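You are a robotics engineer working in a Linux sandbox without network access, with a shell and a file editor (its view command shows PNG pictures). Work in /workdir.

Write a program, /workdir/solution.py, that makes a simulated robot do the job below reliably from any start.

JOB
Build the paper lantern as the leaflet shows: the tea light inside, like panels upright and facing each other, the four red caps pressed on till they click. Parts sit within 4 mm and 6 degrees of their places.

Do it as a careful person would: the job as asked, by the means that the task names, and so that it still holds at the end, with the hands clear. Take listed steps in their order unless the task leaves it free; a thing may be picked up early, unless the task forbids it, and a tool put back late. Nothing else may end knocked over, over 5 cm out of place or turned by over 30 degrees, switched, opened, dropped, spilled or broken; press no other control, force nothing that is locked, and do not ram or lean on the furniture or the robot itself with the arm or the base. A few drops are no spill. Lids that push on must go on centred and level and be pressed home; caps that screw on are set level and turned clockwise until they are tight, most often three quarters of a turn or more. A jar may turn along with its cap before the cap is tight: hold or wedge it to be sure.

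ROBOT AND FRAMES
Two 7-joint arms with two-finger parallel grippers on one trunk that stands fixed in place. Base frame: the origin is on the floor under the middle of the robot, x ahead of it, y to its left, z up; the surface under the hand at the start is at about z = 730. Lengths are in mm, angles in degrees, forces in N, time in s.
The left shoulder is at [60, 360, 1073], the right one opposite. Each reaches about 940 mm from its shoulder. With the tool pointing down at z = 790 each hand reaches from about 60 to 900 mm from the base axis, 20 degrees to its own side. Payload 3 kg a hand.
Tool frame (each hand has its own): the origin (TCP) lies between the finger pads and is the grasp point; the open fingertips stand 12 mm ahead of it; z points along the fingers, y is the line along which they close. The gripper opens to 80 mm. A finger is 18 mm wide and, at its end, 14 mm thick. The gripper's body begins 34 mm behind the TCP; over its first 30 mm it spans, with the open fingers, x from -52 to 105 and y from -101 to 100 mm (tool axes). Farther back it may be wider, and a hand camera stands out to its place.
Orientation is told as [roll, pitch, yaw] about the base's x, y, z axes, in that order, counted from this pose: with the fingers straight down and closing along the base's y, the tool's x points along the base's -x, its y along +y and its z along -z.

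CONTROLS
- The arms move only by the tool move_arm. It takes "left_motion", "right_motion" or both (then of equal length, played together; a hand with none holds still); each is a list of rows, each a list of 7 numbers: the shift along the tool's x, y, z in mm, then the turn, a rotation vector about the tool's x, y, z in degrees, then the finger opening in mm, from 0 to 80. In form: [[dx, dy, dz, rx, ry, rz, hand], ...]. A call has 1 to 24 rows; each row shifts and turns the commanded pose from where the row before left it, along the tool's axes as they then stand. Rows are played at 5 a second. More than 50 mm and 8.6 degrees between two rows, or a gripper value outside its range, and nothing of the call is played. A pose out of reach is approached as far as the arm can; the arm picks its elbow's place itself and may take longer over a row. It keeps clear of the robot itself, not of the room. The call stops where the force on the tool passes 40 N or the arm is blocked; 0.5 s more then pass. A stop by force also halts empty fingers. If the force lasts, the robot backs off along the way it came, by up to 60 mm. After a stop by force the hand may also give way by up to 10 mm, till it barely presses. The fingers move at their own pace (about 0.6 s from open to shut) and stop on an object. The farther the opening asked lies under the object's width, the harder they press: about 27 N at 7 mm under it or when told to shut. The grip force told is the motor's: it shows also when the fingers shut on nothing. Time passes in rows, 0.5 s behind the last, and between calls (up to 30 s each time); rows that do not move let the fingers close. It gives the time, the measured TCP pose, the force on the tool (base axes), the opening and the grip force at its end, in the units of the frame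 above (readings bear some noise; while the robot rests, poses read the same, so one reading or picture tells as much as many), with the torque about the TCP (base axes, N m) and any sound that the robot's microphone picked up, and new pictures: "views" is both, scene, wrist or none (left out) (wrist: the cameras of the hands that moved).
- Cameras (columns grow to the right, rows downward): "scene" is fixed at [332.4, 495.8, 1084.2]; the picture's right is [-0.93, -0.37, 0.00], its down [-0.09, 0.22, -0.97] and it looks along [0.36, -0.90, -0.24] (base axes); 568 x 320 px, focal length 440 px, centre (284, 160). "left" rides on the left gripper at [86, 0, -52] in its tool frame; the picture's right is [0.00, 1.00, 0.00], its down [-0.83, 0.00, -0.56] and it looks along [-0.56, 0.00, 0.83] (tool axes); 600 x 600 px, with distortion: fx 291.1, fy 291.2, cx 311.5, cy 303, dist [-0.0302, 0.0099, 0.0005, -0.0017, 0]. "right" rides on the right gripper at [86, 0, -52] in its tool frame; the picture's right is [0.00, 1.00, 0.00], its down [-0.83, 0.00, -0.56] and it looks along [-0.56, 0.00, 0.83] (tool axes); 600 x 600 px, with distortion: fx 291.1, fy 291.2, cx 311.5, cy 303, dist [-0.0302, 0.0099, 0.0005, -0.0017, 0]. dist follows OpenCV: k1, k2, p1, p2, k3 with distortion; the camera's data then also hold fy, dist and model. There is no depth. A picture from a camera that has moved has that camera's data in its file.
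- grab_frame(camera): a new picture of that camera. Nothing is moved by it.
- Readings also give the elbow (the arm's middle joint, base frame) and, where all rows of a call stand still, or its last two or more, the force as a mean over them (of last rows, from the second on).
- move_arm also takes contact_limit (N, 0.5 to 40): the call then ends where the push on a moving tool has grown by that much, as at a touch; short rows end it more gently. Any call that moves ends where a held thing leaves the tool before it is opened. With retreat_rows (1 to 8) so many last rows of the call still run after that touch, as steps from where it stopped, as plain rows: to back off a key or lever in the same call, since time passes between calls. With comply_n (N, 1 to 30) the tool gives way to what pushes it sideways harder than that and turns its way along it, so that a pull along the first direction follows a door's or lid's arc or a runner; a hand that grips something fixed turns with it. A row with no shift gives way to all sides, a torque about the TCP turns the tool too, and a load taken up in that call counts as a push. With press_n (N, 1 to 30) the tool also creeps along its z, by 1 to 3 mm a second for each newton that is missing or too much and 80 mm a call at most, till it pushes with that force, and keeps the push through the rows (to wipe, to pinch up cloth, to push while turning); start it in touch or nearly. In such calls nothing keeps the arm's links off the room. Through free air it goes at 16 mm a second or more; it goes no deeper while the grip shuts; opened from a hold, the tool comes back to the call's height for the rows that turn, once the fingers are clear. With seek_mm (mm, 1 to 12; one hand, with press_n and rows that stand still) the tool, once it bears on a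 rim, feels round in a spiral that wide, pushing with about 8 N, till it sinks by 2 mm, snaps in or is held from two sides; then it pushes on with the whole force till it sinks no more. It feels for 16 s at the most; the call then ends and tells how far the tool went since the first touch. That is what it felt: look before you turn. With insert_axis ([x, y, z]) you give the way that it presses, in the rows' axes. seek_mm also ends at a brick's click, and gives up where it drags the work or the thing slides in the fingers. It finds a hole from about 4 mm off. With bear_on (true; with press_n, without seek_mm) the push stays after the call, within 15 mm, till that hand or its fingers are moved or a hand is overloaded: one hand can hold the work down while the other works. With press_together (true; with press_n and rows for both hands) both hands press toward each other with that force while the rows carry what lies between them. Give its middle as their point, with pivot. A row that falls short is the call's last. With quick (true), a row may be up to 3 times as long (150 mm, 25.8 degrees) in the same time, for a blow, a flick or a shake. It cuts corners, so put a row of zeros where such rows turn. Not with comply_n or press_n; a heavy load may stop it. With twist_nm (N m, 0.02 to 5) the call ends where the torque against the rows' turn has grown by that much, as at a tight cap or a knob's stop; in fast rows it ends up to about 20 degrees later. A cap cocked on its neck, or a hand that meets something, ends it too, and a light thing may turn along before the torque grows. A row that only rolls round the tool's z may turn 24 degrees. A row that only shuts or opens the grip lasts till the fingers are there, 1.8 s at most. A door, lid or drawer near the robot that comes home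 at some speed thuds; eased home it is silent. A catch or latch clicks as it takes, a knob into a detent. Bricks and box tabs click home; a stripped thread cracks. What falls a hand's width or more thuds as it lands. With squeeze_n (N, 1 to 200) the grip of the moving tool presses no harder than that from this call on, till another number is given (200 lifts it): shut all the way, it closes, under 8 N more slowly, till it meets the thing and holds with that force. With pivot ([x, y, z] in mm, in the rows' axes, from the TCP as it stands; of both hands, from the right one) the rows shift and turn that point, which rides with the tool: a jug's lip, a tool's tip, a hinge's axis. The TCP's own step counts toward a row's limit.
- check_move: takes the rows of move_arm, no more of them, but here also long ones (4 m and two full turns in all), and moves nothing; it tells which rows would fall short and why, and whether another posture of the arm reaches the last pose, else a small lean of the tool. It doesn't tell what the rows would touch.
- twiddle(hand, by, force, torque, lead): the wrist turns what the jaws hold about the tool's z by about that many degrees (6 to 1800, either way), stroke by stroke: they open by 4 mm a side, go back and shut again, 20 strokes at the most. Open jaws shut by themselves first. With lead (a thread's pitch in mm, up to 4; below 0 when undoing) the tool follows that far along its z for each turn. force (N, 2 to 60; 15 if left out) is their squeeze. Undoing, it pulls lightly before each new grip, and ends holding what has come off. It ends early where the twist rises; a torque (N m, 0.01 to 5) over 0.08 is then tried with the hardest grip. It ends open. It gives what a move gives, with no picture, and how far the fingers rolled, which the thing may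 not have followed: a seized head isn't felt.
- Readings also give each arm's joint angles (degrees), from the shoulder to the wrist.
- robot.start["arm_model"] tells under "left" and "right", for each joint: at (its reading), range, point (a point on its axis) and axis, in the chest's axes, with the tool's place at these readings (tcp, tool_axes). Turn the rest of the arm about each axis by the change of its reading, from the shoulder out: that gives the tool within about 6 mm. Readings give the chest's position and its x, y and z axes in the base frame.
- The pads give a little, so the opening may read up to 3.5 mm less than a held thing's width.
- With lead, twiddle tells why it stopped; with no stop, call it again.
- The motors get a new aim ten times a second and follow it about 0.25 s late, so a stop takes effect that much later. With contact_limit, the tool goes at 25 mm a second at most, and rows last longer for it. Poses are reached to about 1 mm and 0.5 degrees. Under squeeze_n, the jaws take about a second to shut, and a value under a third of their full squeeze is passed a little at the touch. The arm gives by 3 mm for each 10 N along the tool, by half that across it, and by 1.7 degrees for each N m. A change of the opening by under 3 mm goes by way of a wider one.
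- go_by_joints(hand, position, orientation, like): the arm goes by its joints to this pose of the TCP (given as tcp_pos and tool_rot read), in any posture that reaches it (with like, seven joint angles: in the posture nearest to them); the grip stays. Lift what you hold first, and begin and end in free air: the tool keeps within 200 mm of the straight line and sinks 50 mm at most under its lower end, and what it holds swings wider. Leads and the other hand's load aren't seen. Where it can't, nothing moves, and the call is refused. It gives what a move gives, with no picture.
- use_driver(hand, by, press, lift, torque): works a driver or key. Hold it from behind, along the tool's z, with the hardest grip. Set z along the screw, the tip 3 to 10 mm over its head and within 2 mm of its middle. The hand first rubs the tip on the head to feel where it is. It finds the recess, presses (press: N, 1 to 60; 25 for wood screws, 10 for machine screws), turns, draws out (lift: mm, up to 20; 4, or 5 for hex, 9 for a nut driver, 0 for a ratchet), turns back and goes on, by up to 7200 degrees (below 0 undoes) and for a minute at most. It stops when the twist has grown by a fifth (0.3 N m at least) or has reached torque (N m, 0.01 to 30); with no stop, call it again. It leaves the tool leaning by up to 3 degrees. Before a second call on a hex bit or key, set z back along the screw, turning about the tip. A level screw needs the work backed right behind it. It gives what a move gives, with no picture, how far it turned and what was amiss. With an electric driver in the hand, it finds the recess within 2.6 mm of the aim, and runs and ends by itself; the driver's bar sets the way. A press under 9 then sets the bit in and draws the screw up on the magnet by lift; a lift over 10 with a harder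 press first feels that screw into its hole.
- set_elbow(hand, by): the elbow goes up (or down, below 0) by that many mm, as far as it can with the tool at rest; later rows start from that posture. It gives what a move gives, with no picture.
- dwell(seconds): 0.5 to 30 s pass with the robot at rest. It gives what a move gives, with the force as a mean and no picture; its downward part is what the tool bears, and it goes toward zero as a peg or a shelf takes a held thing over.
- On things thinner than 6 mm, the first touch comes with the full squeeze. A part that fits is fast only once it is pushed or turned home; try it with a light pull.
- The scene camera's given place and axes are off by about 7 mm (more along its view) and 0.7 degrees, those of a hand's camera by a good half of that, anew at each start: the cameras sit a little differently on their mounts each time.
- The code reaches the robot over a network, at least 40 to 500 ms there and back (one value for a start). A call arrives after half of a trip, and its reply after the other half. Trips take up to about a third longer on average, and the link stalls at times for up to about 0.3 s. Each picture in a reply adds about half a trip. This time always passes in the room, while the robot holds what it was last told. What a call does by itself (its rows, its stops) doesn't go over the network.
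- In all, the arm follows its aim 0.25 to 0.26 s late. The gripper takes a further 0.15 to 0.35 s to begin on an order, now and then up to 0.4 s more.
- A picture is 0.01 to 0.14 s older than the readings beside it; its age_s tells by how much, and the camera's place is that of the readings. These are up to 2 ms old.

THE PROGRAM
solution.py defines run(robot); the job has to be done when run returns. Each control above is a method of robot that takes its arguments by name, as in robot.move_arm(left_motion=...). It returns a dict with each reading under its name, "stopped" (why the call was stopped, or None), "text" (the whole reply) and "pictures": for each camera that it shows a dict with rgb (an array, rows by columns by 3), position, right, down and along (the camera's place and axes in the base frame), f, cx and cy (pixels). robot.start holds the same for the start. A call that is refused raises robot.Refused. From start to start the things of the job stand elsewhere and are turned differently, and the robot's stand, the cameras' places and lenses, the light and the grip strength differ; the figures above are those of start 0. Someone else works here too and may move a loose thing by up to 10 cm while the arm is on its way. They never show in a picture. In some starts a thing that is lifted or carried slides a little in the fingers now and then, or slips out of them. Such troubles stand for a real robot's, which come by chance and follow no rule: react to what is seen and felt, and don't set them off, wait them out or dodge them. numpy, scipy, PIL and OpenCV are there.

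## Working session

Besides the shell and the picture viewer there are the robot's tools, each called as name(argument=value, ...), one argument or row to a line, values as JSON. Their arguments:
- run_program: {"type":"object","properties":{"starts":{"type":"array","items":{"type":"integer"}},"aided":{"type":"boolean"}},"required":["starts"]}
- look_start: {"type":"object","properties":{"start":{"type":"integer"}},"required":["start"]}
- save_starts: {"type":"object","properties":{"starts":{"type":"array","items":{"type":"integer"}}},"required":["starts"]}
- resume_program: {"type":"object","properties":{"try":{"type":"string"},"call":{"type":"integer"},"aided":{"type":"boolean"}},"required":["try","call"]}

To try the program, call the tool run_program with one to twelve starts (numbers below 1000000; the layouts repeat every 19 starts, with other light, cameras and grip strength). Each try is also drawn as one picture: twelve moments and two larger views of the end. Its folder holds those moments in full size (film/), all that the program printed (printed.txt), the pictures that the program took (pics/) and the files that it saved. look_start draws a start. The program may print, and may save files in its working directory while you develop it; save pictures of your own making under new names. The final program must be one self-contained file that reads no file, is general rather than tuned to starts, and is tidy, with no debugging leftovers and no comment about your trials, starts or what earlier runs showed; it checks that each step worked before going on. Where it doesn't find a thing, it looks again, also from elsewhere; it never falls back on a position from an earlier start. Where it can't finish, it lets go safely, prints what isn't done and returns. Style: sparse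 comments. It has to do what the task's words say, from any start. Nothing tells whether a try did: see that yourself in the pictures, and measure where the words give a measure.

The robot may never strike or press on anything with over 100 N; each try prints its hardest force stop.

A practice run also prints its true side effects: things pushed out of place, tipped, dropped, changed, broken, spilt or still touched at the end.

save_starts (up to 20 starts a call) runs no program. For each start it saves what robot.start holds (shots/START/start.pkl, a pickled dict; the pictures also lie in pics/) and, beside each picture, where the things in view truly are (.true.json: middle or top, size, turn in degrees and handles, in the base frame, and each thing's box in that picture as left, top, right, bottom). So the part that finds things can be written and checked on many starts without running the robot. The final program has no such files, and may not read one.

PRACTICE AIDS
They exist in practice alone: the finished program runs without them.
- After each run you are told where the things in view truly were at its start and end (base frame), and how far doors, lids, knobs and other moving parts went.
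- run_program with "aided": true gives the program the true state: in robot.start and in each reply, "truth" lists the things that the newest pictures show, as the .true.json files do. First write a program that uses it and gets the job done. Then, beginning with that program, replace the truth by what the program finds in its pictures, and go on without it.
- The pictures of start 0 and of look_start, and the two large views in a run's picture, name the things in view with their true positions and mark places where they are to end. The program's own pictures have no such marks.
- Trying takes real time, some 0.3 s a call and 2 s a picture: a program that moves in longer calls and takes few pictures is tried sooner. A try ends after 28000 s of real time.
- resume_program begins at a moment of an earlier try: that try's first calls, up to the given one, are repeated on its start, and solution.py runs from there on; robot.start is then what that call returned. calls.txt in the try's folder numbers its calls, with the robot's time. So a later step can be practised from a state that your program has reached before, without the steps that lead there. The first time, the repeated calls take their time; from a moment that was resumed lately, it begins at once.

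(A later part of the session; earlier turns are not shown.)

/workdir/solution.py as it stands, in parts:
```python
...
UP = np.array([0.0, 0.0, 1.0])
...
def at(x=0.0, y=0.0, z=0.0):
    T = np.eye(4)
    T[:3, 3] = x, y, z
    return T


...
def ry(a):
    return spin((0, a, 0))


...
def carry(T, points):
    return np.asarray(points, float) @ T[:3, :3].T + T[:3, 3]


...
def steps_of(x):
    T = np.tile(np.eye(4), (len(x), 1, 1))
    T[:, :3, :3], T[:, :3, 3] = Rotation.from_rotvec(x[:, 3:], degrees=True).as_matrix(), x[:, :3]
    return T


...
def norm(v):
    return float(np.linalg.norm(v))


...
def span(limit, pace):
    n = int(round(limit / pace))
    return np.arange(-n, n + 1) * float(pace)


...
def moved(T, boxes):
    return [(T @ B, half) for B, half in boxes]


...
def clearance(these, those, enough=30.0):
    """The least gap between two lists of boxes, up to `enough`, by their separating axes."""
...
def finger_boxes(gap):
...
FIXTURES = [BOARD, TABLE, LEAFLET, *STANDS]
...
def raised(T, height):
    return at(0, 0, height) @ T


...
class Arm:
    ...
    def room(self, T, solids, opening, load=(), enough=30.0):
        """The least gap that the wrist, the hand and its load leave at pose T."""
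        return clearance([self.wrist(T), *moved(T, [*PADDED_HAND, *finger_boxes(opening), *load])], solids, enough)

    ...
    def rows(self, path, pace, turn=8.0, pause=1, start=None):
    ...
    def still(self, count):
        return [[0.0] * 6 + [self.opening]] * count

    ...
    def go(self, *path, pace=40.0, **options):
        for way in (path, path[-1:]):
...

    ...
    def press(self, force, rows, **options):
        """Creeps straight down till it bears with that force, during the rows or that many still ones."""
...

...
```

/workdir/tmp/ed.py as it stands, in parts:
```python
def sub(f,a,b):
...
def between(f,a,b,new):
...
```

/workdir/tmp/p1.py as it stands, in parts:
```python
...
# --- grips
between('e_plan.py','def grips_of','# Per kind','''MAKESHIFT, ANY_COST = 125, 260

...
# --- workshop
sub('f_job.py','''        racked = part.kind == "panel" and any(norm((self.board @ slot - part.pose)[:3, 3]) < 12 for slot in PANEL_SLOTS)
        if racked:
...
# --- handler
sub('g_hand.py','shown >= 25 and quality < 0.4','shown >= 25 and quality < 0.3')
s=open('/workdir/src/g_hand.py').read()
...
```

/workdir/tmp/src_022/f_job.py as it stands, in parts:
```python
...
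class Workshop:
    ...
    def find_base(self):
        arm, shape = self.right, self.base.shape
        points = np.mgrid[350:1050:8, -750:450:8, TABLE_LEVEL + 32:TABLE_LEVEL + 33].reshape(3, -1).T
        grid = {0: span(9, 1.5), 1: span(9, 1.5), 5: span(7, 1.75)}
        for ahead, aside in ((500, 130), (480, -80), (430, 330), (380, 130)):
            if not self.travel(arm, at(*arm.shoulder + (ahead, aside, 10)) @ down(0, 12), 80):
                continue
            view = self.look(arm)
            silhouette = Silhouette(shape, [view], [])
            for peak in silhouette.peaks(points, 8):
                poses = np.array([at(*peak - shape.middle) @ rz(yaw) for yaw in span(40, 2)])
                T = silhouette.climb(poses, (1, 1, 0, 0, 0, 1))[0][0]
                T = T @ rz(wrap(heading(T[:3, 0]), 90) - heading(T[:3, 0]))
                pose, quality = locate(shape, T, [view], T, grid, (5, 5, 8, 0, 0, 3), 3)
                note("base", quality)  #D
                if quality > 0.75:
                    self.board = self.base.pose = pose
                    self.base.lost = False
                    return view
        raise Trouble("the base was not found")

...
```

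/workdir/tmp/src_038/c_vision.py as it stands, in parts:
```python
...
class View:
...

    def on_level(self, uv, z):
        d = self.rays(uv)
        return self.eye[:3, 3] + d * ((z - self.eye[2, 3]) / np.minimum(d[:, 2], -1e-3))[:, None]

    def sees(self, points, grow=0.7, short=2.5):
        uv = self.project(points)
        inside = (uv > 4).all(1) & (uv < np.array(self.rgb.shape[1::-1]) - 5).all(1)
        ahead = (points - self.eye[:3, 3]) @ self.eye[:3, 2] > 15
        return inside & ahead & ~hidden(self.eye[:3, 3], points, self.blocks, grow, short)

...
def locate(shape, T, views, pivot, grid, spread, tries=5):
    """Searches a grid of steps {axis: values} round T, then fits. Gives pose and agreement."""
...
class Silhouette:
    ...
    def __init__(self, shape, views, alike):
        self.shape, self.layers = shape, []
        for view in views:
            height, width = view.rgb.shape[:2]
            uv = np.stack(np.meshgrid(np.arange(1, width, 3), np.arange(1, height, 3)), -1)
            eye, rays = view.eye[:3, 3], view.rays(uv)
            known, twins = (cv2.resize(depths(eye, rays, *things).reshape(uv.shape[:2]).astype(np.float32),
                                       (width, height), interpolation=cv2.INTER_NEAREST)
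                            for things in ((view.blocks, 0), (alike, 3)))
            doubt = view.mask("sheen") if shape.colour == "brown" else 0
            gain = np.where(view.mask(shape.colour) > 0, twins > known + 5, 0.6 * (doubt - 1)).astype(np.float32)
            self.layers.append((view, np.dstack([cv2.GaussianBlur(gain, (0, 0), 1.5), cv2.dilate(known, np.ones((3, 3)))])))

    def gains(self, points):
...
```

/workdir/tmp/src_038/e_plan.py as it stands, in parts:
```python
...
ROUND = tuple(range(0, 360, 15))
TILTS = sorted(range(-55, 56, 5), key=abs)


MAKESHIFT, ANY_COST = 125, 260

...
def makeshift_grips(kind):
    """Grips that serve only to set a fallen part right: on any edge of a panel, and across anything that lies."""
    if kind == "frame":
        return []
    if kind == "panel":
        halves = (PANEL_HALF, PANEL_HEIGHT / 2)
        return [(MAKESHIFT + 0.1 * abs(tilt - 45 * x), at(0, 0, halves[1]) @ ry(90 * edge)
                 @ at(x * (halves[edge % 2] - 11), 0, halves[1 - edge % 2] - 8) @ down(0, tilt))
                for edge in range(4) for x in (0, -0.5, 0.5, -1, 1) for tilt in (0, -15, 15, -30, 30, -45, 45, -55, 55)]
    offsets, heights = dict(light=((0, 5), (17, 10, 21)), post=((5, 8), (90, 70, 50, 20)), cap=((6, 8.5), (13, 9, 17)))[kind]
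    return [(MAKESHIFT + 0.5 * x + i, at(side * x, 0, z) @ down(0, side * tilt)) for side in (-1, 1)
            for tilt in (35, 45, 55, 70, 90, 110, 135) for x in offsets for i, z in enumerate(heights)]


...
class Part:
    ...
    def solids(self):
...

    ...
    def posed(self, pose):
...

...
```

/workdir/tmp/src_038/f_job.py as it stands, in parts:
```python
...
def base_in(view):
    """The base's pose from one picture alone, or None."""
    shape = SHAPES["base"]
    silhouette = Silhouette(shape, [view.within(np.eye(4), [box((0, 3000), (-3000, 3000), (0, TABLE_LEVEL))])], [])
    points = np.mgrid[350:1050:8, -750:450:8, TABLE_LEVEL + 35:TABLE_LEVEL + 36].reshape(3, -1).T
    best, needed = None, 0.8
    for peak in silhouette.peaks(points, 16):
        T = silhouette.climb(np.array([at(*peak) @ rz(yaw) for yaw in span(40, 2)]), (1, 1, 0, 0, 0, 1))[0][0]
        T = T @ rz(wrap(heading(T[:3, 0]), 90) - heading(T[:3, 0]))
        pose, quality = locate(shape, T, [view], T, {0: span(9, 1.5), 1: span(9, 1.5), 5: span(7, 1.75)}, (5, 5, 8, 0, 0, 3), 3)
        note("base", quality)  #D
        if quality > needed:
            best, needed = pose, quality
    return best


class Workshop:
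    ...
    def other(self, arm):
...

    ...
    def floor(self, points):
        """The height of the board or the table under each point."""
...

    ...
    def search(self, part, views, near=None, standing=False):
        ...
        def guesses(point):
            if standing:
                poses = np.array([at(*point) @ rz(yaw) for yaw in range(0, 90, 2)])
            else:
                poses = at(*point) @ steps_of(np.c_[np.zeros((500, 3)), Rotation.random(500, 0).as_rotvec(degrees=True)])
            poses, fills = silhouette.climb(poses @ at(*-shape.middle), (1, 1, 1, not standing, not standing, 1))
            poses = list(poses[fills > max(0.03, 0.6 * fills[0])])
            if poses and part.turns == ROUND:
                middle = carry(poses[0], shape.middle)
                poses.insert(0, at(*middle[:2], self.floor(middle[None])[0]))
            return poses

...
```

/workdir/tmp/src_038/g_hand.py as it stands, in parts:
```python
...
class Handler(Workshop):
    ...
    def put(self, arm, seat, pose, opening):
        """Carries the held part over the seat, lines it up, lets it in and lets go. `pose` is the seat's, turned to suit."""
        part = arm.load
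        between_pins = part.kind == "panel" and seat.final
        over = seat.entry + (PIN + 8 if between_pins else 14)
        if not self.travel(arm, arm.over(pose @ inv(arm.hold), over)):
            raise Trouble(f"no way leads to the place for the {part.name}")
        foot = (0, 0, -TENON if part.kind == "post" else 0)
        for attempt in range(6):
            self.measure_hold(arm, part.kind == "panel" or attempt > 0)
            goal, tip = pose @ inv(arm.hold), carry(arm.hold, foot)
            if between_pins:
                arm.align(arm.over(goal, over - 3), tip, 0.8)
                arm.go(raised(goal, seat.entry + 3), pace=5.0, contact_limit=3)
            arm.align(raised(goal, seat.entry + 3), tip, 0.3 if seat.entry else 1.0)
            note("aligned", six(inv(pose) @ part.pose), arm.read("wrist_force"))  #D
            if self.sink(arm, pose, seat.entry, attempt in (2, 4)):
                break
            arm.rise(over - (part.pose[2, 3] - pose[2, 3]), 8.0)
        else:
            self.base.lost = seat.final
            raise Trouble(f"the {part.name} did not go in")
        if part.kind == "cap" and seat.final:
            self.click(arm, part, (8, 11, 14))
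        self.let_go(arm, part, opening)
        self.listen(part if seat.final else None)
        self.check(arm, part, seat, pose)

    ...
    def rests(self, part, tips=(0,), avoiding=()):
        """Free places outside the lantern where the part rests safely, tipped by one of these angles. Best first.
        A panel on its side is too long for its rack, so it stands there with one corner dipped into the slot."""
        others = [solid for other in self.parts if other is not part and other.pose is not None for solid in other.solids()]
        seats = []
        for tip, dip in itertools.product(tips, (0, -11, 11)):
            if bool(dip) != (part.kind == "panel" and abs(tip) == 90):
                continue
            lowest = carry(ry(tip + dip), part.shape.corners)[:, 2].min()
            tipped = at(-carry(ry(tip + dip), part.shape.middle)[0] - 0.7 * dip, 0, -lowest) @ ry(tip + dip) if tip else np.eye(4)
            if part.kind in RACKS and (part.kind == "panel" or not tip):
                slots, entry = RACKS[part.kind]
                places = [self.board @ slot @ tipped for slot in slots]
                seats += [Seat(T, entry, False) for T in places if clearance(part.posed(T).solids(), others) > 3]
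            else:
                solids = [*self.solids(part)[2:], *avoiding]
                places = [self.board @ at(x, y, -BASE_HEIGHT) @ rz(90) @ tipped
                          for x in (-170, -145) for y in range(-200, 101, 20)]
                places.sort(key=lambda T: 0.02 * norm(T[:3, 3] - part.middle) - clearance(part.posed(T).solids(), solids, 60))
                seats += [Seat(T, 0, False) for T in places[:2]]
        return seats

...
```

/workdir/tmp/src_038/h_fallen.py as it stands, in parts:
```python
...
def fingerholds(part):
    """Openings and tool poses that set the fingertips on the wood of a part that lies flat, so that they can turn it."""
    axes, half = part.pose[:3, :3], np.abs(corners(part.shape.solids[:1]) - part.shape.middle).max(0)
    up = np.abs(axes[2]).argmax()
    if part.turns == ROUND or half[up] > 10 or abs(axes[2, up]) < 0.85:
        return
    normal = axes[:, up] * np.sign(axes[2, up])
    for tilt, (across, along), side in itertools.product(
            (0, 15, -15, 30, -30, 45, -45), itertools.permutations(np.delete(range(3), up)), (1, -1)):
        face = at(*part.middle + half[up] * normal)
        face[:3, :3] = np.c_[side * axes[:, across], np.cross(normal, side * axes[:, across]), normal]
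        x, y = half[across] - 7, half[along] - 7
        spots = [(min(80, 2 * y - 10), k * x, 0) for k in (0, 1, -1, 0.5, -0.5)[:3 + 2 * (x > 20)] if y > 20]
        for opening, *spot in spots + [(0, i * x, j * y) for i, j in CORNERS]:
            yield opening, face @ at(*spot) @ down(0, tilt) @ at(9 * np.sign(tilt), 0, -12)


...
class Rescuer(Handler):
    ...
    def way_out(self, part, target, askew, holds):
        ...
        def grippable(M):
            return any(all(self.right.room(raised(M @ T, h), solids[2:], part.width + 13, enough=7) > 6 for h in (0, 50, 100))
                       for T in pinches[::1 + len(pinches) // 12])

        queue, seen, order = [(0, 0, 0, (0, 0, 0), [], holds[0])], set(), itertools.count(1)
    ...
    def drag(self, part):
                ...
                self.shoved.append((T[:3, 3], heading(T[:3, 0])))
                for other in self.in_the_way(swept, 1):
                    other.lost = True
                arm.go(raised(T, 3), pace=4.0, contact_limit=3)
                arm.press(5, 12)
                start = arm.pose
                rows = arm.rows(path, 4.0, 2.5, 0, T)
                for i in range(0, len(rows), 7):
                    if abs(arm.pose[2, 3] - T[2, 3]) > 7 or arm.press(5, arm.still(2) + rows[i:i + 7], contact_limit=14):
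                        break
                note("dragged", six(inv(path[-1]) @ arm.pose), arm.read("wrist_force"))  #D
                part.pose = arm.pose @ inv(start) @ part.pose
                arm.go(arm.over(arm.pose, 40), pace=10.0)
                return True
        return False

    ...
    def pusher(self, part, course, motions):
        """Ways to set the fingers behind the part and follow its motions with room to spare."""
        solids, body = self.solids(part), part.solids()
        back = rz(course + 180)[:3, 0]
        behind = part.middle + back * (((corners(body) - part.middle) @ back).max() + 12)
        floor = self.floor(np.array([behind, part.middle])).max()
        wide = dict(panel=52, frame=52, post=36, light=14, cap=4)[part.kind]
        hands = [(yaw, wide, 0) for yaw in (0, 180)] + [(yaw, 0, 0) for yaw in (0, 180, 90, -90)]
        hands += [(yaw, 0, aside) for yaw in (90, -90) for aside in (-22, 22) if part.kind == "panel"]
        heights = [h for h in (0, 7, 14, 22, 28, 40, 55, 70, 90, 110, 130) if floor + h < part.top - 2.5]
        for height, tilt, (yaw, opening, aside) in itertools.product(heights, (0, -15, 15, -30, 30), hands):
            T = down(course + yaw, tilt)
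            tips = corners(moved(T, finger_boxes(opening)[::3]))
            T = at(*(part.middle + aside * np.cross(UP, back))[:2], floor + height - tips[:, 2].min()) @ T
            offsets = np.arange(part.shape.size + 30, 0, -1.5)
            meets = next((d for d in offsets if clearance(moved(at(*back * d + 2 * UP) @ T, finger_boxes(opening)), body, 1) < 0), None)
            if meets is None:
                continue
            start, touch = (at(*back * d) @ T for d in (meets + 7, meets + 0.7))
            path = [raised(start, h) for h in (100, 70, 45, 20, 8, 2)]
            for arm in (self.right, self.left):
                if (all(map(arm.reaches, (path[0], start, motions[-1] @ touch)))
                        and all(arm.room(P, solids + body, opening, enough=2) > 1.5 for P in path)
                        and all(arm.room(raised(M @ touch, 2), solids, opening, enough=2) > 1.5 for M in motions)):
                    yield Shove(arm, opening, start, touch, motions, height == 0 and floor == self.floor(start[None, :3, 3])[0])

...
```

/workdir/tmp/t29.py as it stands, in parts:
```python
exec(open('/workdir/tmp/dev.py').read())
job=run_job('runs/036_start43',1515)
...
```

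```bash
cd /workdir && cat > tmp/tidy1.py <<'EOF'
import sys; sys.path.insert(0,'/workdir/tmp')
from ed import *
between('c_vision.py','    def on_level(self, uv, z):','    def sees(','')
sub('c_vision.py','''            self.layers.append((view, np.dstack([cv2.GaussianBlur(gain, (0, 0), 1.5), cv2.dilate(known, np.ones((3, 3)))])))
''','''            layer = np.dstack([cv2.GaussianBlur(gain, (0, 0), 1.5), cv2.dilate(known, np.ones((3, 3)))])
            self.layers.append((view, layer))
''')
sub('e_plan.py','''    offsets, heights = dict(light=((0, 5), (17, 10, 21)), post=((5, 8), (90, 70, 50, 20)), cap=((6, 8.5), (13, 9, 17)))[kind]
''','''    offsets = dict(light=(0, 5), post=(5, 8), cap=(6, 8.5))[kind]
    heights = dict(light=(17, 10, 21), post=(90, 70, 50, 20), cap=(13, 9, 17))[kind]
''')
sub('e_plan.py','''key=abs)


MAKESHIFT, ANY_COST = 125, 260''','''key=abs)
MAKESHIFT, ANY_COST = 125, 260''')
sub('f_job.py','''        pose, quality = locate(shape, T, [view], T, {0: span(9, 1.5), 1: span(9, 1.5), 5: span(7, 1.75)}, (5, 5, 8, 0, 0, 3), 3)
''','''        grid = {0: span(9, 1.5), 1: span(9, 1.5), 5: span(7, 1.75)}
        pose, quality = locate(shape, T, [view], T, grid, (5, 5, 8, 0, 0, 3), 3)
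''')
sub('f_job.py','''                poses = at(*point) @ steps_of(np.c_[np.zeros((500, 3)), Rotation.random(500, 0).as_rotvec(degrees=True)])
''','''                turns = Rotation.random(500, 0).as_rotvec(degrees=True)
                poses = at(*point) @ steps_of(np.c_[np.zeros_like(turns), turns])
''')
sub('g_hand.py','''"""Carries the held part over the seat, lines it up, lets it in and lets go. `pose` is the seat's, turned to suit."""''',
 '''"""Carries the held part over the seat, lines it up with `pose`, lets it in and lets go."""''')
sub('g_hand.py','''        others = [solid for other in self.parts if other is not part and other.pose is not None for solid in other.solids()]
''','''        others = self.solids(part)[len(FIXTURES):]
''')
sub('g_hand.py','''            lowest = carry(ry(tip + dip), part.shape.corners)[:, 2].min()
            tipped = at(-carry(ry(tip + dip), part.shape.middle)[0] - 0.7 * dip, 0, -lowest) @ ry(tip + dip) if tip else np.eye(4)
''','''            tipped = ry(tip + dip)
            if tip:
                lowest = carry(tipped, part.shape.corners)[:, 2].min()
                tipped = at(-carry(tipped, part.shape.middle)[0] - 0.7 * dip, 0, -lowest) @ tipped
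''')
sub('g_hand.py','''                places.sort(key=lambda T: 0.02 * norm(T[:3, 3] - part.middle) - clearance(part.posed(T).solids(), solids, 60))
''','''                places.sort(key=lambda T: 0.02 * norm(T[:3, 3] - part.middle)
                            - clearance(part.posed(T).solids(), solids, 60))
''')
sub('h_fallen.py','''"""Openings and tool poses that set the fingertips on the wood of a part that lies flat, so that they can turn it."""''',
 '''"""Openings and tool poses that set the fingertips on the wood of a part that lies flat."""''')
sub('h_fallen.py','''            return any(all(self.right.room(raised(M @ T, h), solids[2:], part.width + 13, enough=7) > 6 for h in (0, 50, 100))
                       for T in pinches[::1 + len(pinches) // 12])
''','''            return any(all(self.right.room(raised(M @ T, h), solids[2:], part.width + 13, enough=7) > 6
                           for h in (0, 50, 100)) for T in pinches[::1 + len(pinches) // 12])
''')
sub('h_fallen.py','''                    if abs(arm.pose[2, 3] - T[2, 3]) > 7 or arm.press(5, arm.still(2) + rows[i:i + 7], contact_limit=14):
''','''                    slid_off = abs(arm.pose[2, 3] - T[2, 3]) > 7
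                    if slid_off or arm.press(5, arm.still(2) + rows[i:i + 7], contact_limit=14):
''')
sub('h_fallen.py','''            meets = next((d for d in offsets if clearance(moved(at(*back * d + 2 * UP) @ T, finger_boxes(opening)), body, 1) < 0), None)
''','''            fingers = moved(raised(T, 2), finger_boxes(opening))
            meets = next((d for d in offsets if clearance(moved(at(*back * d), fingers), body, 1) < 0), None)
''')
sub('h_fallen.py','''            path = [raised(start, h) for h in (100, 70, 45, 20, 8, 2)]
''','''            path = [raised(start, h) for h in (100, 70, 45, 20, 8, 2)]
            grounded = height == 0 and floor == self.floor(start[None, :3, 3])[0]
''')
sub('h_fallen.py','''motions, height == 0 and floor == self.floor(start[None, :3, 3])[0])''','''motions, grounded)''')
EOF
python3 tmp/tidy1.py && python3 build.py final && awk 'length>120{print FNR": "$0}' solution.py; grep -n "note(\|show(\|checkpoint\|#D\|open(" solution.py; python3 -c "
import importlib.util,time
t=time.time()
s=importlib.util.spec_from_file_location('s','/workdir/solution.py'); m=importlib.util.module_from_spec(s); s.loader.exec_module(m); print('ok',time.time()-t)"; python3 -m pyflakes solution.py 2>&1 | head; ls runs | tail -3; du -sh runs; df -h /workdir | tail -1
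```

```text
2147 lines
ok 0.6991918087005615
python3.13: No module named pyflakes
036_start54
037_start50
038_start49
4.5G	runs
/dev/vda        252G  6.0G   76G   8% /
```

run_program(
  starts=[55,56,57,58,59,60,61,62,63,64,65,66],
)

```text
start 55: the program ran to its end; ended at 821 s after 488 calls; force stops 0; side effects: none; picture: runs/039_start55/film.png
truly, at the start (base frame, mm): battery tea light middle [790.0, -379.0, 757.0], turned -107.0 degrees; lantern post middle [596.0, -35.0, 813.0], turned -90.0 degrees; lantern post middle [648.0, -35.0, 813.0], turned -90.0 degrees; lantern post middle [700.0, -35.0, 813.0], turned -90.0 degrees; lantern post middle [752.0, -35.0, 813.0], turned -90.0 degrees; red blossom paper panel middle [581.0, 85.0, 793.0], turned -90.0 degrees; red blossom paper panel middle [697.0, 85.0, 793.0], turned -90.0 degrees; blue wave paper panel middle [639.0, 85.0, 793.0], turned -90.0 degrees; blue wave paper panel middle [755.0, 85.0, 793.0], turned -90.0 degrees; lantern top frame middle [675.0, -440.0, 755.0], turned -90.0 degrees; red lantern cap middle [796.0, -68.0, 748.0], turned -33.0 degrees; red lantern cap middle [569.0, -87.0, 748.0], turned 48.0 degrees; red lantern cap middle [491.0, -154.0, 739.0], turned -92.0 degrees; red lantern cap middle [445.0, -222.0, 739.0], turned -134.0 degrees; lantern base middle [704.0, -180.0, 755.0], turned -90.0 degrees
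truly, at the end (base frame, mm): lantern post middle [653.0, -128.0, 819.0], turned 0.0 degrees; lantern post middle [757.0, -128.0, 819.0], turned -90.0 degrees; lantern post middle [653.0, -232.0, 819.0], turned -90.0 degrees; lantern post middle [757.0, -232.0, 819.0], turned -90.0 degrees; red blossom paper panel middle [757.0, -181.0, 819.0], turned -90.0 degrees; red blossom paper panel middle [653.0, -180.0, 819.0], turned -90.0 degrees; blue wave paper panel middle [705.0, -233.0, 819.0], turned 180.0 degrees; blue wave paper panel middle [705.0, -128.0, 819.0], turned 0.0 degrees; lantern top frame middle [704.0, -180.0, 879.0], turned 0.0 degrees; red lantern cap middle [757.0, -128.0, 893.0], turned -17.0 degrees; red lantern cap middle [653.0, -232.0, 893.0], turned -40.0 degrees; red lantern cap middle [757.0, -232.0, 893.0], turned -77.0 degrees; red lantern cap middle [653.0, -128.0, 893.0], turned -135.0 degrees
The lantern is built.

start 56: the program ran to its end; ended at 909 s after 497 calls; force stops 0; side effects: none; picture: runs/039_start56/film.png
truly, at the start (base frame, mm): battery tea light middle [515.0, -187.0, 748.0], turned -17.0 degrees; lantern post middle [647.0, -35.0, 813.0], turned -90.0 degrees; lantern post middle [699.0, -35.0, 813.0], turned -90.0 degrees; lantern post middle [751.0, -35.0, 813.0], turned -90.0 degrees; lantern post middle [803.0, -35.0, 813.0], turned -90.0 degrees; red blossom paper panel middle [631.0, 85.0, 793.0], turned -90.0 degrees; red blossom paper panel middle [747.0, 85.0, 793.0], turned -90.0 degrees; blue wave paper panel middle [689.0, 85.0, 793.0], turned -90.0 degrees; blue wave paper panel middle [805.0, 85.0, 793.0], turned -90.0 degrees; lantern top frame middle [725.0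, -440.0, 755.0], turned -90.0 degrees; red lantern cap middle [655.0, -289.0, 748.0], turned 45.0 degrees; red lantern cap middle [809.0, -73.0, 748.0], turned -10.0 degrees; red lantern cap middle [585.0, -309.0, 748.0], turned 22.0 degrees; red lantern cap middle [668.0, -80.0, 748.0], turned -109.0 degrees
truly, at the end (base frame, mm): battery tea light middle [755.0, -180.0, 783.0], turned -36.0 degrees; lantern post middle [807.0, -128.0, 819.0], turned -90.0 degrees; lantern post middle [703.0, -127.0, 819.0], turned 0.0 degrees; lantern post middle [807.0, -232.0, 819.0], turned -90.0 degrees; lantern post middle [703.0, -232.0, 819.0], turned 90.0 degrees; red blossom paper panel middle [703.0, -179.0, 819.0], turned -90.0 degrees; red blossom paper panel middle [807.0, -179.0, 819.0], turned -90.0 degrees; blue wave paper panel middle [755.0, -231.0, 819.0], turned -180.0 degrees; blue wave paper panel middle [754.0, -128.0, 819.0], turned 180.0 degrees; lantern top frame middle [755.0, -180.0, 879.0], turned 0.0 degrees; red lantern cap middle [655.0, -289.0, 748.0], turned 45.0 degrees; red lantern cap middle [609.0, -159.0, 748.0], turned -86.0 degrees; red lantern cap middle [585.0, -309.0, 748.0], turned 22.0 degrees; red lantern cap middle [668.0, -80.0, 748.0], turned -109.0 degrees
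the tea light is not where it was
no way leads to the cap
no way leads to the cap
no way leads to the cap
no way leads to the cap
no way leads to the cap
no way leads to the cap
Giving up: no way leads to the cap
Not done: the caps

start 57: the program ran to its end; ended at 722 s after 522 calls; force stops 0; side effects: none; picture: runs/039_start57/film.png
truly, at the start (base frame, mm): battery tea light middle [579.0, -303.0, 757.0], turned 91.0 degrees; lantern post middle [647.0, -135.0, 813.0], turned -90.0 degrees; lantern post middle [699.0, -135.0, 813.0], turned -90.0 degrees; lantern post middle [751.0, -135.0, 813.0], turned -90.0 degrees; lantern post middle [803.0, -135.0, 813.0], turned -90.0 degrees; red blossom paper panel middle [631.0, -15.0, 793.0], turned -90.0 degrees; red blossom paper panel middle [747.0, -15.0, 793.0], turned -90.0 degrees; blue wave paper panel middle [689.0, -15.0, 793.0], turned -90.0 degrees; blue wave paper panel middle [805.0, -15.0, 793.0], turned -90.0 degrees; lantern top frame middle [725.0, -540.0, 755.0], turned -90.0 degrees; red lantern cap middle [717.0, -178.0, 748.0], turned -175.0 degrees; red lantern cap middle [817.0, -530.0, 748.0], turned 94.0 degrees; red lantern cap middle [758.0, -441.0, 748.0], turned 87.0 degrees; red lantern cap middle [620.0, -544.0, 748.0], turned -68.0 degrees; lantern base middle [755.0, -280.0, 755.0], turned -90.0 degrees
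truly, at the end (base frame, mm): battery tea light middle [754.0, -280.0, 783.0], turned 79.0 degrees; lantern post middle [702.0, -227.0, 819.0], turned 0.0 degrees; lantern post middle [806.0, -332.0, 819.0], turned -90.0 degrees; lantern post middle [807.0, -228.0, 819.0], turned -89.0 degrees; lantern post middle [702.0, -332.0, 819.0], turned -90.0 degrees; red blossom paper panel middle [807.0, -280.0, 819.0], turned -90.0 degrees; red blossom paper panel middle [702.0, -280.0, 819.0], turned -90.0 degrees; blue wave paper panel middle [754.0, -331.0, 819.0], turned 180.0 degrees; blue wave paper panel middle [754.0, -228.0, 819.0], turned 180.0 degrees; lantern top frame middle [755.0, -280.0, 879.0], turned 0.0 degrees; red lantern cap middle [807.0, -228.0, 893.0], turned 103.0 degrees; red lantern cap middle [806.0, -332.0, 893.0], turned 104.0 degrees; red lantern cap middle [702.0, -332.0, 893.0], turned 32.0 degrees; red lantern cap middle [702.0, -227.0, 893.0], turned -37.0 degrees
The lantern is built.

start 58: the program ran to its end; ended at 709 s after 478 calls; force stops 0; side effects: none; picture: runs/039_start58/film.png
truly, at the start (base frame, mm): battery tea light middle [518.0, -354.0, 757.0], turned 106.0 degrees; lantern post middle [597.0, -35.0, 813.0], turned -90.0 degrees; lantern post middle [649.0, -35.0, 813.0], turned -90.0 degrees; lantern post middle [701.0, -35.0, 813.0], turned -90.0 degrees; lantern post middle [753.0, -35.0, 813.0], turned -90.0 degrees; red blossom paper panel middle [581.0, 85.0, 793.0], turned -90.0 degrees; red blossom paper panel middle [697.0, 85.0, 793.0], turned -90.0 degrees; blue wave paper panel middle [639.0, 85.0, 793.0], turned -90.0 degrees; blue wave paper panel middle [755.0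, 85.0, 793.0], turned -90.0 degrees; lantern top frame middle [675.0, -440.0, 755.0], turned -90.0 degrees; red lantern cap middle [577.0, -223.0, 748.0], turned 44.0 degrees; red lantern cap middle [443.0, -156.0, 739.0], turned 17.0 degrees; red lantern cap middle [597.0, -168.0, 748.0], turned -22.0 degrees; red lantern cap middle [594.0, -349.0, 748.0], turned 144.0 degrees; lantern base middle [705.0, -180.0, 755.0], turned -90.0 degrees
truly, at the end (base frame, mm): lantern post middle [653.0, -128.0, 819.0], turned 0.0 degrees; lantern post middle [757.0, -128.0, 819.0], turned -90.0 degrees; lantern post middle [653.0, -232.0, 819.0], turned -90.0 degrees; lantern post middle [757.0, -232.0, 819.0], turned -90.0 degrees; red blossom paper panel middle [757.0, -179.0, 819.0], turned -90.0 degrees; red blossom paper panel middle [653.0, -179.0, 819.0], turned -90.0 degrees; blue wave paper panel middle [705.0, -232.0, 819.0], turned -180.0 degrees; blue wave paper panel middle [705.0, -128.0, 819.0], turned 0.0 degrees; lantern top frame middle [705.0, -180.0, 879.0], turned 0.0 degrees; red lantern cap middle [757.0, -128.0, 893.0], turned 60.0 degrees; red lantern cap middle [652.0, -128.0, 893.0], turned 4.0 degrees; red lantern cap middle [653.0, -232.0, 893.0], turned -7.0 degrees; red lantern cap middle [757.0, -232.0, 893.0], turned 160.0 degrees
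The lantern is built.

start 59: the program ran to its end; ended at 703 s after 478 calls; force stops 0; side effects: none; picture: runs/039_start59/film.png
truly, at the start (base frame, mm): battery tea light middle [516.0, -330.0, 757.0], turned -146.0 degrees; lantern post middle [597.0, -35.0, 813.0], turned -90.0 degrees; lantern post middle [649.0, -35.0, 813.0], turned -90.0 degrees; lantern post middle [701.0, -35.0, 813.0], turned -90.0 degrees; lantern post middle [753.0, -35.0, 813.0], turned -90.0 degrees; red blossom paper panel middle [581.0, 85.0, 793.0], turned -90.0 degrees; red blossom paper panel middle [697.0, 85.0, 793.0], turned -90.0 degrees; blue wave paper panel middle [639.0, 85.0, 793.0], turned -90.0 degrees; blue wave paper panel middle [755.0, 85.0, 793.0], turned -90.0 degrees; lantern top frame middle [675.0, -440.0, 755.0], turned -90.0 degrees; red lantern cap middle [555.0, -125.0, 748.0], turned -119.0 degrees; red lantern cap middle [746.0, -82.0, 748.0], turned -113.0 degrees; red lantern cap middle [607.0, -76.0, 748.0], turned -144.0 degrees; red lantern cap middle [631.0, -319.0, 748.0], turned 74.0 degrees; lantern base middle [705.0, -180.0, 755.0], turned -90.0 degrees; lantern board middle [772.0, -180.0, 744.0], turned -90.0 degrees
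truly, at the end (base frame, mm): battery tea light middle [704.0, -179.0, 783.0], turned -128.0 degrees; lantern post middle [653.0, -127.0, 819.0], turned 0.0 degrees; lantern post middle [756.0, -128.0, 819.0], turned -90.0 degrees; lantern post middle [757.0, -232.0, 819.0], turned -90.0 degrees; lantern post middle [653.0, -232.0, 819.0], turned -89.0 degrees; red blossom paper panel middle [757.0, -179.0, 819.0], turned -90.0 degrees; red blossom paper panel middle [653.0, -180.0, 819.0], turned -90.0 degrees; blue wave paper panel middle [704.0, -231.0, 819.0], turned 180.0 degrees; blue wave paper panel middle [705.0, -128.0, 819.0], turned 0.0 degrees; lantern top frame middle [705.0, -179.0, 879.0], turned 0.0 degrees; red lantern cap middle [756.0, -232.0, 893.0], turned -121.0 degrees; red lantern cap middle [653.0, -128.0, 893.0], turned -23.0 degrees; red lantern cap middle [653.0, -232.0, 893.0], turned 141.0 degrees; red lantern cap middle [756.0, -128.0, 893.0], turned 66.0 degrees
The lantern is built.

start 60: the program ran to its end; ended at 801 s after 572 calls; force stops 0; side effects: none; picture: runs/039_start60/film.png
truly, at the start (base frame, mm): battery tea light middle [593.0, -40.0, 757.0], turned -176.0 degrees; lantern post middle [647.0, -35.0, 813.0], turned -90.0 degrees; lantern post middle [699.0, -35.0, 813.0], turned -90.0 degrees; lantern post middle [751.0, -35.0, 813.0], turned -90.0 degrees; lantern post middle [803.0, -35.0, 813.0], turned -90.0 degrees; red blossom paper panel middle [631.0, 85.0, 793.0], turned -90.0 degrees; red blossom paper panel middle [747.0, 85.0, 793.0], turned -90.0 degrees; blue wave paper panel middle [689.0, 85.0, 793.0], turned -90.0 degrees; blue wave paper panel middle [805.0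, 85.0, 793.0], turned -90.0 degrees; lantern top frame middle [725.0, -440.0, 755.0], turned -90.0 degrees; red lantern cap middle [570.0, 4.0, 748.0], turned -85.0 degrees; red lantern cap middle [761.0, -317.0, 748.0], turned 37.0 degrees; red lantern cap middle [827.0, -81.0, 748.0], turned 34.0 degrees; red lantern cap middle [856.0, -294.0, 748.0], turned 125.0 degrees; lantern base middle [755.0, -180.0, 755.0], turned -90.0 degrees; lantern board middle [822.0, -180.0, 744.0], turned -90.0 degrees
truly, at the end (base frame, mm): battery tea light middle [754.0, -180.0, 783.0], turned -164.0 degrees; lantern post middle [806.0, -128.0, 819.0], turned -90.0 degrees; lantern post middle [702.0, -128.0, 819.0], turned 0.0 degrees; lantern post middle [806.0, -232.0, 819.0], turned -90.0 degrees; lantern post middle [702.0, -232.0, 819.0], turned 90.0 degrees; red blossom paper panel middle [702.0, -179.0, 819.0], turned -90.0 degrees; red blossom paper panel middle [807.0, -180.0, 819.0], turned -90.0 degrees; blue wave paper panel middle [754.0, -232.0, 819.0], turned 180.0 degrees; blue wave paper panel middle [755.0, -128.0, 819.0], turned 180.0 degrees; lantern top frame middle [755.0, -180.0, 879.0], turned 0.0 degrees; red lantern cap middle [702.0, -128.0, 893.0], turned -100.0 degrees; red lantern cap middle [702.0, -231.0, 893.0], turned -24.0 degrees; red lantern cap middle [806.0, -232.0, 893.0], turned -49.0 degrees; red lantern cap middle [806.0, -128.0, 893.0], turned 136.0 degrees
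The lantern is built.

start 61: the program ran to its end; ended at 624 s after 439 calls; force stops 0; side effects: none; picture: runs/039_start61/film.png
truly, at the start (base frame, mm): battery tea light middle [571.0, -456.0, 757.0], turned -20.0 degrees; lantern post middle [597.0, -135.0, 813.0], turned -90.0 degrees; lantern post middle [649.0, -135.0, 813.0], turned -90.0 degrees; lantern post middle [701.0, -135.0, 813.0], turned -90.0 degrees; lantern post middle [753.0, -135.0, 813.0], turned -90.0 degrees; red blossom paper panel middle [581.0, -15.0, 793.0], turned -90.0 degrees; red blossom paper panel middle [697.0, -15.0, 793.0], turned -90.0 degrees; blue wave paper panel middle [639.0, -15.0, 793.0], turned -90.0 degrees; blue wave paper panel middle [755.0, -15.0, 793.0], turned -90.0 degrees; lantern top frame middle [675.0, -540.0, 755.0], turned -90.0 degrees; red lantern cap middle [668.0, -447.0, 748.0], turned 67.0 degrees; red lantern cap middle [476.0, -340.0, 739.0], turned 25.0 degrees; red lantern cap middle [810.0, -133.0, 748.0], turned -63.0 degrees; red lantern cap middle [771.0, -92.0, 748.0], turned 95.0 degrees; lantern base middle [705.0, -280.0, 755.0], turned -90.0 degrees
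truly, at the end (base frame, mm): battery tea light middle [704.0, -279.0, 783.0], turned -3.0 degrees; lantern post middle [653.0, -228.0, 819.0], turned -90.0 degrees; lantern post middle [757.0, -227.0, 819.0], turned -90.0 degrees; lantern post middle [653.0, -332.0, 819.0], turned -90.0 degrees; lantern post middle [757.0, -332.0, 819.0], turned -89.0 degrees; red blossom paper panel middle [757.0, -279.0, 819.0], turned -90.0 degrees; red blossom paper panel middle [653.0, -279.0, 819.0], turned -90.0 degrees; blue wave paper panel middle [705.0, -227.0, 819.0], turned 180.0 degrees; blue wave paper panel middle [705.0, -332.0, 819.0], turned 180.0 degrees; lantern top frame middle [705.0, -280.0, 879.0], turned 1.0 degrees; red lantern cap middle [653.0, -332.0, 893.0], turned 116.0 degrees; red lantern cap middle [757.0, -227.0, 893.0], turned 39.0 degrees; red lantern cap middle [757.0, -332.0, 893.0], turned -80.0 degrees; red lantern cap middle [653.0, -228.0, 893.0], turned 171.0 degrees
The lantern is built.

start 62: the program ran to its end; ended at 1070 s after 578 calls; force stops 0; side effects: none; picture: runs/039_start62/film.png
truly, at the start (base frame, mm): battery tea light middle [603.0, -179.0, 757.0], turned -76.0 degrees; lantern post middle [647.0, -85.0, 813.0], turned -90.0 degrees; lantern post middle [699.0, -85.0, 813.0], turned -90.0 degrees; lantern post middle [751.0, -85.0, 813.0], turned -90.0 degrees; lantern post middle [803.0, -85.0, 813.0], turned -90.0 degrees; red blossom paper panel middle [631.0, 35.0, 793.0], turned -90.0 degrees; red blossom paper panel middle [747.0, 35.0, 793.0], turned -90.0 degrees; blue wave paper panel middle [689.0, 35.0, 793.0], turned -90.0 degrees; blue wave paper panel middle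 [805.0, 35.0, 793.0], turned -90.0 degrees; lantern top frame middle [725.0, -490.0, 755.0], turned -90.0 degrees; red lantern cap middle [656.0, -309.0, 748.0], turned 146.0 degrees; red lantern cap middle [728.0, -134.0, 748.0], turned 16.0 degrees; red lantern cap middle [497.0, -196.0, 739.0], turned 95.0 degrees; red lantern cap middle [745.0, -372.0, 748.0], turned -115.0 degrees; lantern base middle [755.0, -230.0, 755.0], turned -90.0 degrees
truly, at the end (base frame, mm): battery tea light middle [754.0, -230.0, 783.0], turned -80.0 degrees; lantern post middle [703.0, -178.0, 819.0], turned 0.0 degrees; lantern post middle [703.0, -282.0, 819.0], turned -90.0 degrees; lantern post middle [807.0, -282.0, 819.0], turned -90.0 degrees; lantern post middle [807.0, -178.0, 819.0], turned -90.0 degrees; red blossom paper panel middle [807.0, -230.0, 819.0], turned -90.0 degrees; red blossom paper panel middle [703.0, -230.0, 819.0], turned -90.0 degrees; blue wave paper panel middle [755.0, -282.0, 819.0], turned -180.0 degrees; blue wave paper panel middle [755.0, -178.0, 819.0], turned 180.0 degrees; lantern top frame middle [755.0, -230.0, 879.0], turned 0.0 degrees; red lantern cap middle [807.0, -282.0, 893.0], turned 131.0 degrees; red lantern cap middle [807.0, -178.0, 893.0], turned -58.0 degrees; red lantern cap middle [703.0, -282.0, 893.0], turned 79.0 degrees; red lantern cap middle [703.0, -178.0, 893.0], turned -161.0 degrees
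the post slipped out of the fingers
The lantern is built.

start 63: the program ran to its end; ended at 702 s after 472 calls; force stops 0; side effects: none; picture: runs/039_start63/film.png
truly, at the start (base frame, mm): battery tea light middle [517.0, 126.0, 757.0], turned -123.0 degrees; lantern post middle [596.0, -35.0, 813.0], turned -90.0 degrees; lantern post middle [648.0, -35.0, 813.0], turned -90.0 degrees; lantern post middle [700.0, -35.0, 813.0], turned -90.0 degrees; lantern post middle [752.0, -35.0, 813.0], turned -90.0 degrees; red blossom paper panel middle [581.0, 85.0, 793.0], turned -90.0 degrees; red blossom paper panel middle [697.0, 85.0, 793.0], turned -90.0 degrees; blue wave paper panel middle [639.0, 85.0, 793.0], turned -90.0 degrees; blue wave paper panel middle [755.0, 85.0, 793.0], turned -90.0 degrees; lantern top frame middle [675.0, -440.0, 755.0], turned -90.0 degrees; red lantern cap middle [460.0, -162.0, 739.0], turned 4.0 degrees; red lantern cap middle [548.0, -433.0, 748.0], turned 103.0 degrees; red lantern cap middle [652.0, -287.0, 748.0], turned -80.0 degrees; red lantern cap middle [537.0, -166.0, 748.0], turned 24.0 degrees; lantern base middle [704.0, -180.0, 755.0], turned -90.0 degrees; lantern board middle [772.0, -180.0, 744.0], turned -90.0 degrees
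truly, at the end (base frame, mm): lantern post middle [653.0, -127.0, 819.0], turned -1.0 degrees; lantern post middle [757.0, -128.0, 819.0], turned -90.0 degrees; lantern post middle [653.0, -232.0, 819.0], turned -90.0 degrees; lantern post middle [757.0, -232.0, 819.0], turned -90.0 degrees; red blossom paper panel middle [757.0, -179.0, 819.0], turned -90.0 degrees; red blossom paper panel middle [653.0, -179.0, 819.0], turned -90.0 degrees; blue wave paper panel middle [705.0, -231.0, 819.0], turned 180.0 degrees; blue wave paper panel middle [705.0, -128.0, 819.0], turned 0.0 degrees; lantern top frame middle [705.0, -180.0, 879.0], turned 0.0 degrees; red lantern cap middle [653.0, -127.0, 893.0], turned -7.0 degrees; red lantern cap middle [757.0, -232.0, 893.0], turned 132.0 degrees; red lantern cap middle [653.0, -232.0, 893.0], turned -155.0 degrees; red lantern cap middle [757.0, -128.0, 893.0], turned 24.0 degrees
The lantern is built.

start 64: the program ran to its end; ended at 736 s after 446 calls; force stops 0; side effects: none; picture: runs/039_start64/film.png
truly, at the start (base frame, mm): battery tea light middle [562.0, -527.0, 757.0], turned -31.0 degrees; lantern post middle [597.0, -135.0, 813.0], turned -90.0 degrees; lantern post middle [649.0, -135.0, 813.0], turned -90.0 degrees; lantern post middle [701.0, -135.0, 813.0], turned -90.0 degrees; lantern post middle [753.0, -135.0, 813.0], turned -90.0 degrees; red blossom paper panel middle [581.0, -15.0, 793.0], turned -90.0 degrees; red blossom paper panel middle [697.0, -15.0, 793.0], turned -90.0 degrees; blue wave paper panel middle [639.0, -15.0, 793.0], turned -90.0 degrees; blue wave paper panel middle [755.0, -15.0, 793.0], turned -90.0 degrees; lantern top frame middle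 [675.0, -540.0, 755.0], turned -90.0 degrees; red lantern cap middle [444.0, -159.0, 739.0], turned -77.0 degrees; red lantern cap middle [601.0, -221.0, 748.0], turned 121.0 degrees; red lantern cap middle [561.0, -184.0, 748.0], turned 131.0 degrees; red lantern cap middle [513.0, -196.0, 748.0], turned -158.0 degrees; lantern base middle [705.0, -280.0, 755.0], turned -90.0 degrees
truly, at the end (base frame, mm): battery tea light middle [704.0, -280.0, 783.0], turned -12.0 degrees; lantern post middle [653.0, -228.0, 819.0], turned 0.0 degrees; lantern post middle [757.0, -228.0, 819.0], turned -90.0 degrees; lantern post middle [653.0, -332.0, 819.0], turned -90.0 degrees; lantern post middle [757.0, -332.0, 819.0], turned -90.0 degrees; red blossom paper panel middle [757.0, -280.0, 819.0], turned -90.0 degrees; red blossom paper panel middle [653.0, -280.0, 819.0], turned -90.0 degrees; blue wave paper panel middle [705.0, -228.0, 819.0], turned 180.0 degrees; blue wave paper panel middle [705.0, -331.0, 819.0], turned -180.0 degrees; lantern top frame middle [705.0, -280.0, 879.0], turned 0.0 degrees; red lantern cap middle [757.0, -228.0, 893.0], turned -94.0 degrees; red lantern cap middle [757.0, -332.0, 893.0], turned 118.0 degrees; red lantern cap middle [653.0, -228.0, 893.0], turned 133.0 degrees; red lantern cap middle [653.0, -332.0, 893.0], turned -171.0 degrees
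The lantern is built.

start 65: the program ran to its end; ended at 685 s after 515 calls; force stops 0; side effects: none; picture: runs/039_start65/film.png
truly, at the start (base frame, mm): battery tea light middle [746.0, -371.0, 757.0], turned -124.0 degrees; lantern post middle [646.0, -85.0, 813.0], turned -90.0 degrees; lantern post middle [698.0, -85.0, 813.0], turned -90.0 degrees; lantern post middle [750.0, -85.0, 813.0], turned -90.0 degrees; lantern post middle [802.0, -85.0, 813.0], turned -90.0 degrees; red blossom paper panel middle [631.0, 35.0, 793.0], turned -90.0 degrees; red blossom paper panel middle [747.0, 35.0, 793.0], turned -90.0 degrees; blue wave paper panel middle [689.0, 35.0, 793.0], turned -90.0 degrees; blue wave paper panel middle [805.0, 35.0, 793.0], turned -90.0 degrees; lantern top frame middle [725.0, -490.0, 755.0], turned -90.0 degrees; red lantern cap middle [848.0, -341.0, 748.0], turned 94.0 degrees; red lantern cap middle [867.0, -288.0, 748.0], turned 53.0 degrees; red lantern cap middle [576.0, -314.0, 748.0], turned 168.0 degrees; red lantern cap middle [605.0, -431.0, 748.0], turned 86.0 degrees
truly, at the end (base frame, mm): battery tea light middle [755.0, -231.0, 783.0], turned -112.0 degrees; lantern post middle [703.0, -178.0, 819.0], turned 0.0 degrees; lantern post middle [807.0, -178.0, 819.0], turned -90.0 degrees; lantern post middle [703.0, -282.0, 819.0], turned -91.0 degrees; lantern post middle [807.0, -282.0, 819.0], turned -90.0 degrees; red blossom paper panel middle [807.0, -230.0, 819.0], turned -91.0 degrees; red blossom paper panel middle [703.0, -230.0, 819.0], turned -90.0 degrees; blue wave paper panel middle [755.0, -282.0, 819.0], turned 180.0 degrees; blue wave paper panel middle [755.0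, -178.0, 819.0], turned 180.0 degrees; lantern top frame middle [755.0, -230.0, 879.0], turned 0.0 degrees; red lantern cap middle [703.0, -178.0, 893.0], turned 110.0 degrees; red lantern cap middle [807.0, -178.0, 893.0], turned 62.0 degrees; red lantern cap middle [703.0, -282.0, 893.0], turned 166.0 degrees; red lantern cap middle [807.0, -282.0, 893.0], turned 87.0 degrees
The lantern is built.

start 66: the program ran to its end; ended at 617 s after 469 calls; force stops 0; side effects: none; picture: runs/039_start66/film.png
truly, at the start (base frame, mm): battery tea light middle [517.0, 128.0, 757.0], turned 31.0 degrees; lantern post middle [597.0, -35.0, 813.0], turned -90.0 degrees; lantern post middle [649.0, -35.0, 813.0], turned -90.0 degrees; lantern post middle [701.0, -35.0, 813.0], turned -90.0 degrees; lantern post middle [753.0, -35.0, 813.0], turned -90.0 degrees; red blossom paper panel middle [581.0, 85.0, 793.0], turned -90.0 degrees; red blossom paper panel middle [697.0, 85.0, 793.0], turned -90.0 degrees; blue wave paper panel middle [639.0, 85.0, 793.0], turned -90.0 degrees; blue wave paper panel middle [755.0, 85.0, 793.0], turned -90.0 degrees; lantern top frame middle [675.0, -440.0, 755.0], turned -90.0 degrees; red lantern cap middle [556.0, -22.0, 748.0], turned -106.0 degrees; red lantern cap middle [477.0, -105.0, 739.0], turned 0.0 degrees; red lantern cap middle [507.0, -145.0, 748.0], turned -143.0 degrees; red lantern cap middle [574.0, -230.0, 748.0], turned 14.0 degrees; lantern base middle [705.0, -180.0, 755.0], turned -90.0 degrees
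truly, at the end (base frame, mm): battery tea light middle [705.0, -180.0, 783.0], turned 46.0 degrees; lantern post middle [653.0, -127.0, 819.0], turned 0.0 degrees; lantern post middle [757.0, -127.0, 819.0], turned -90.0 degrees; lantern post middle [653.0, -232.0, 819.0], turned -90.0 degrees; lantern post middle [757.0, -231.0, 819.0], turned -90.0 degrees; red blossom paper panel middle [757.0, -179.0, 819.0], turned -90.0 degrees; red blossom paper panel middle [653.0, -179.0, 819.0], turned -90.0 degrees; blue wave paper panel middle [705.0, -232.0, 819.0], turned -180.0 degrees; blue wave paper panel middle [705.0, -127.0, 819.0], turned 0.0 degrees; lantern top frame middle [704.0, -179.0, 879.0], turned 0.0 degrees; red lantern cap middle [653.0, -232.0, 893.0], turned -92.0 degrees; red lantern cap middle [653.0, -127.0, 893.0], turned 2.0 degrees; red lantern cap middle [757.0, -231.0, 893.0], turned -160.0 degrees; red lantern cap middle [757.0, -127.0, 893.0], turned 12.0 degrees
The lantern is built.
```

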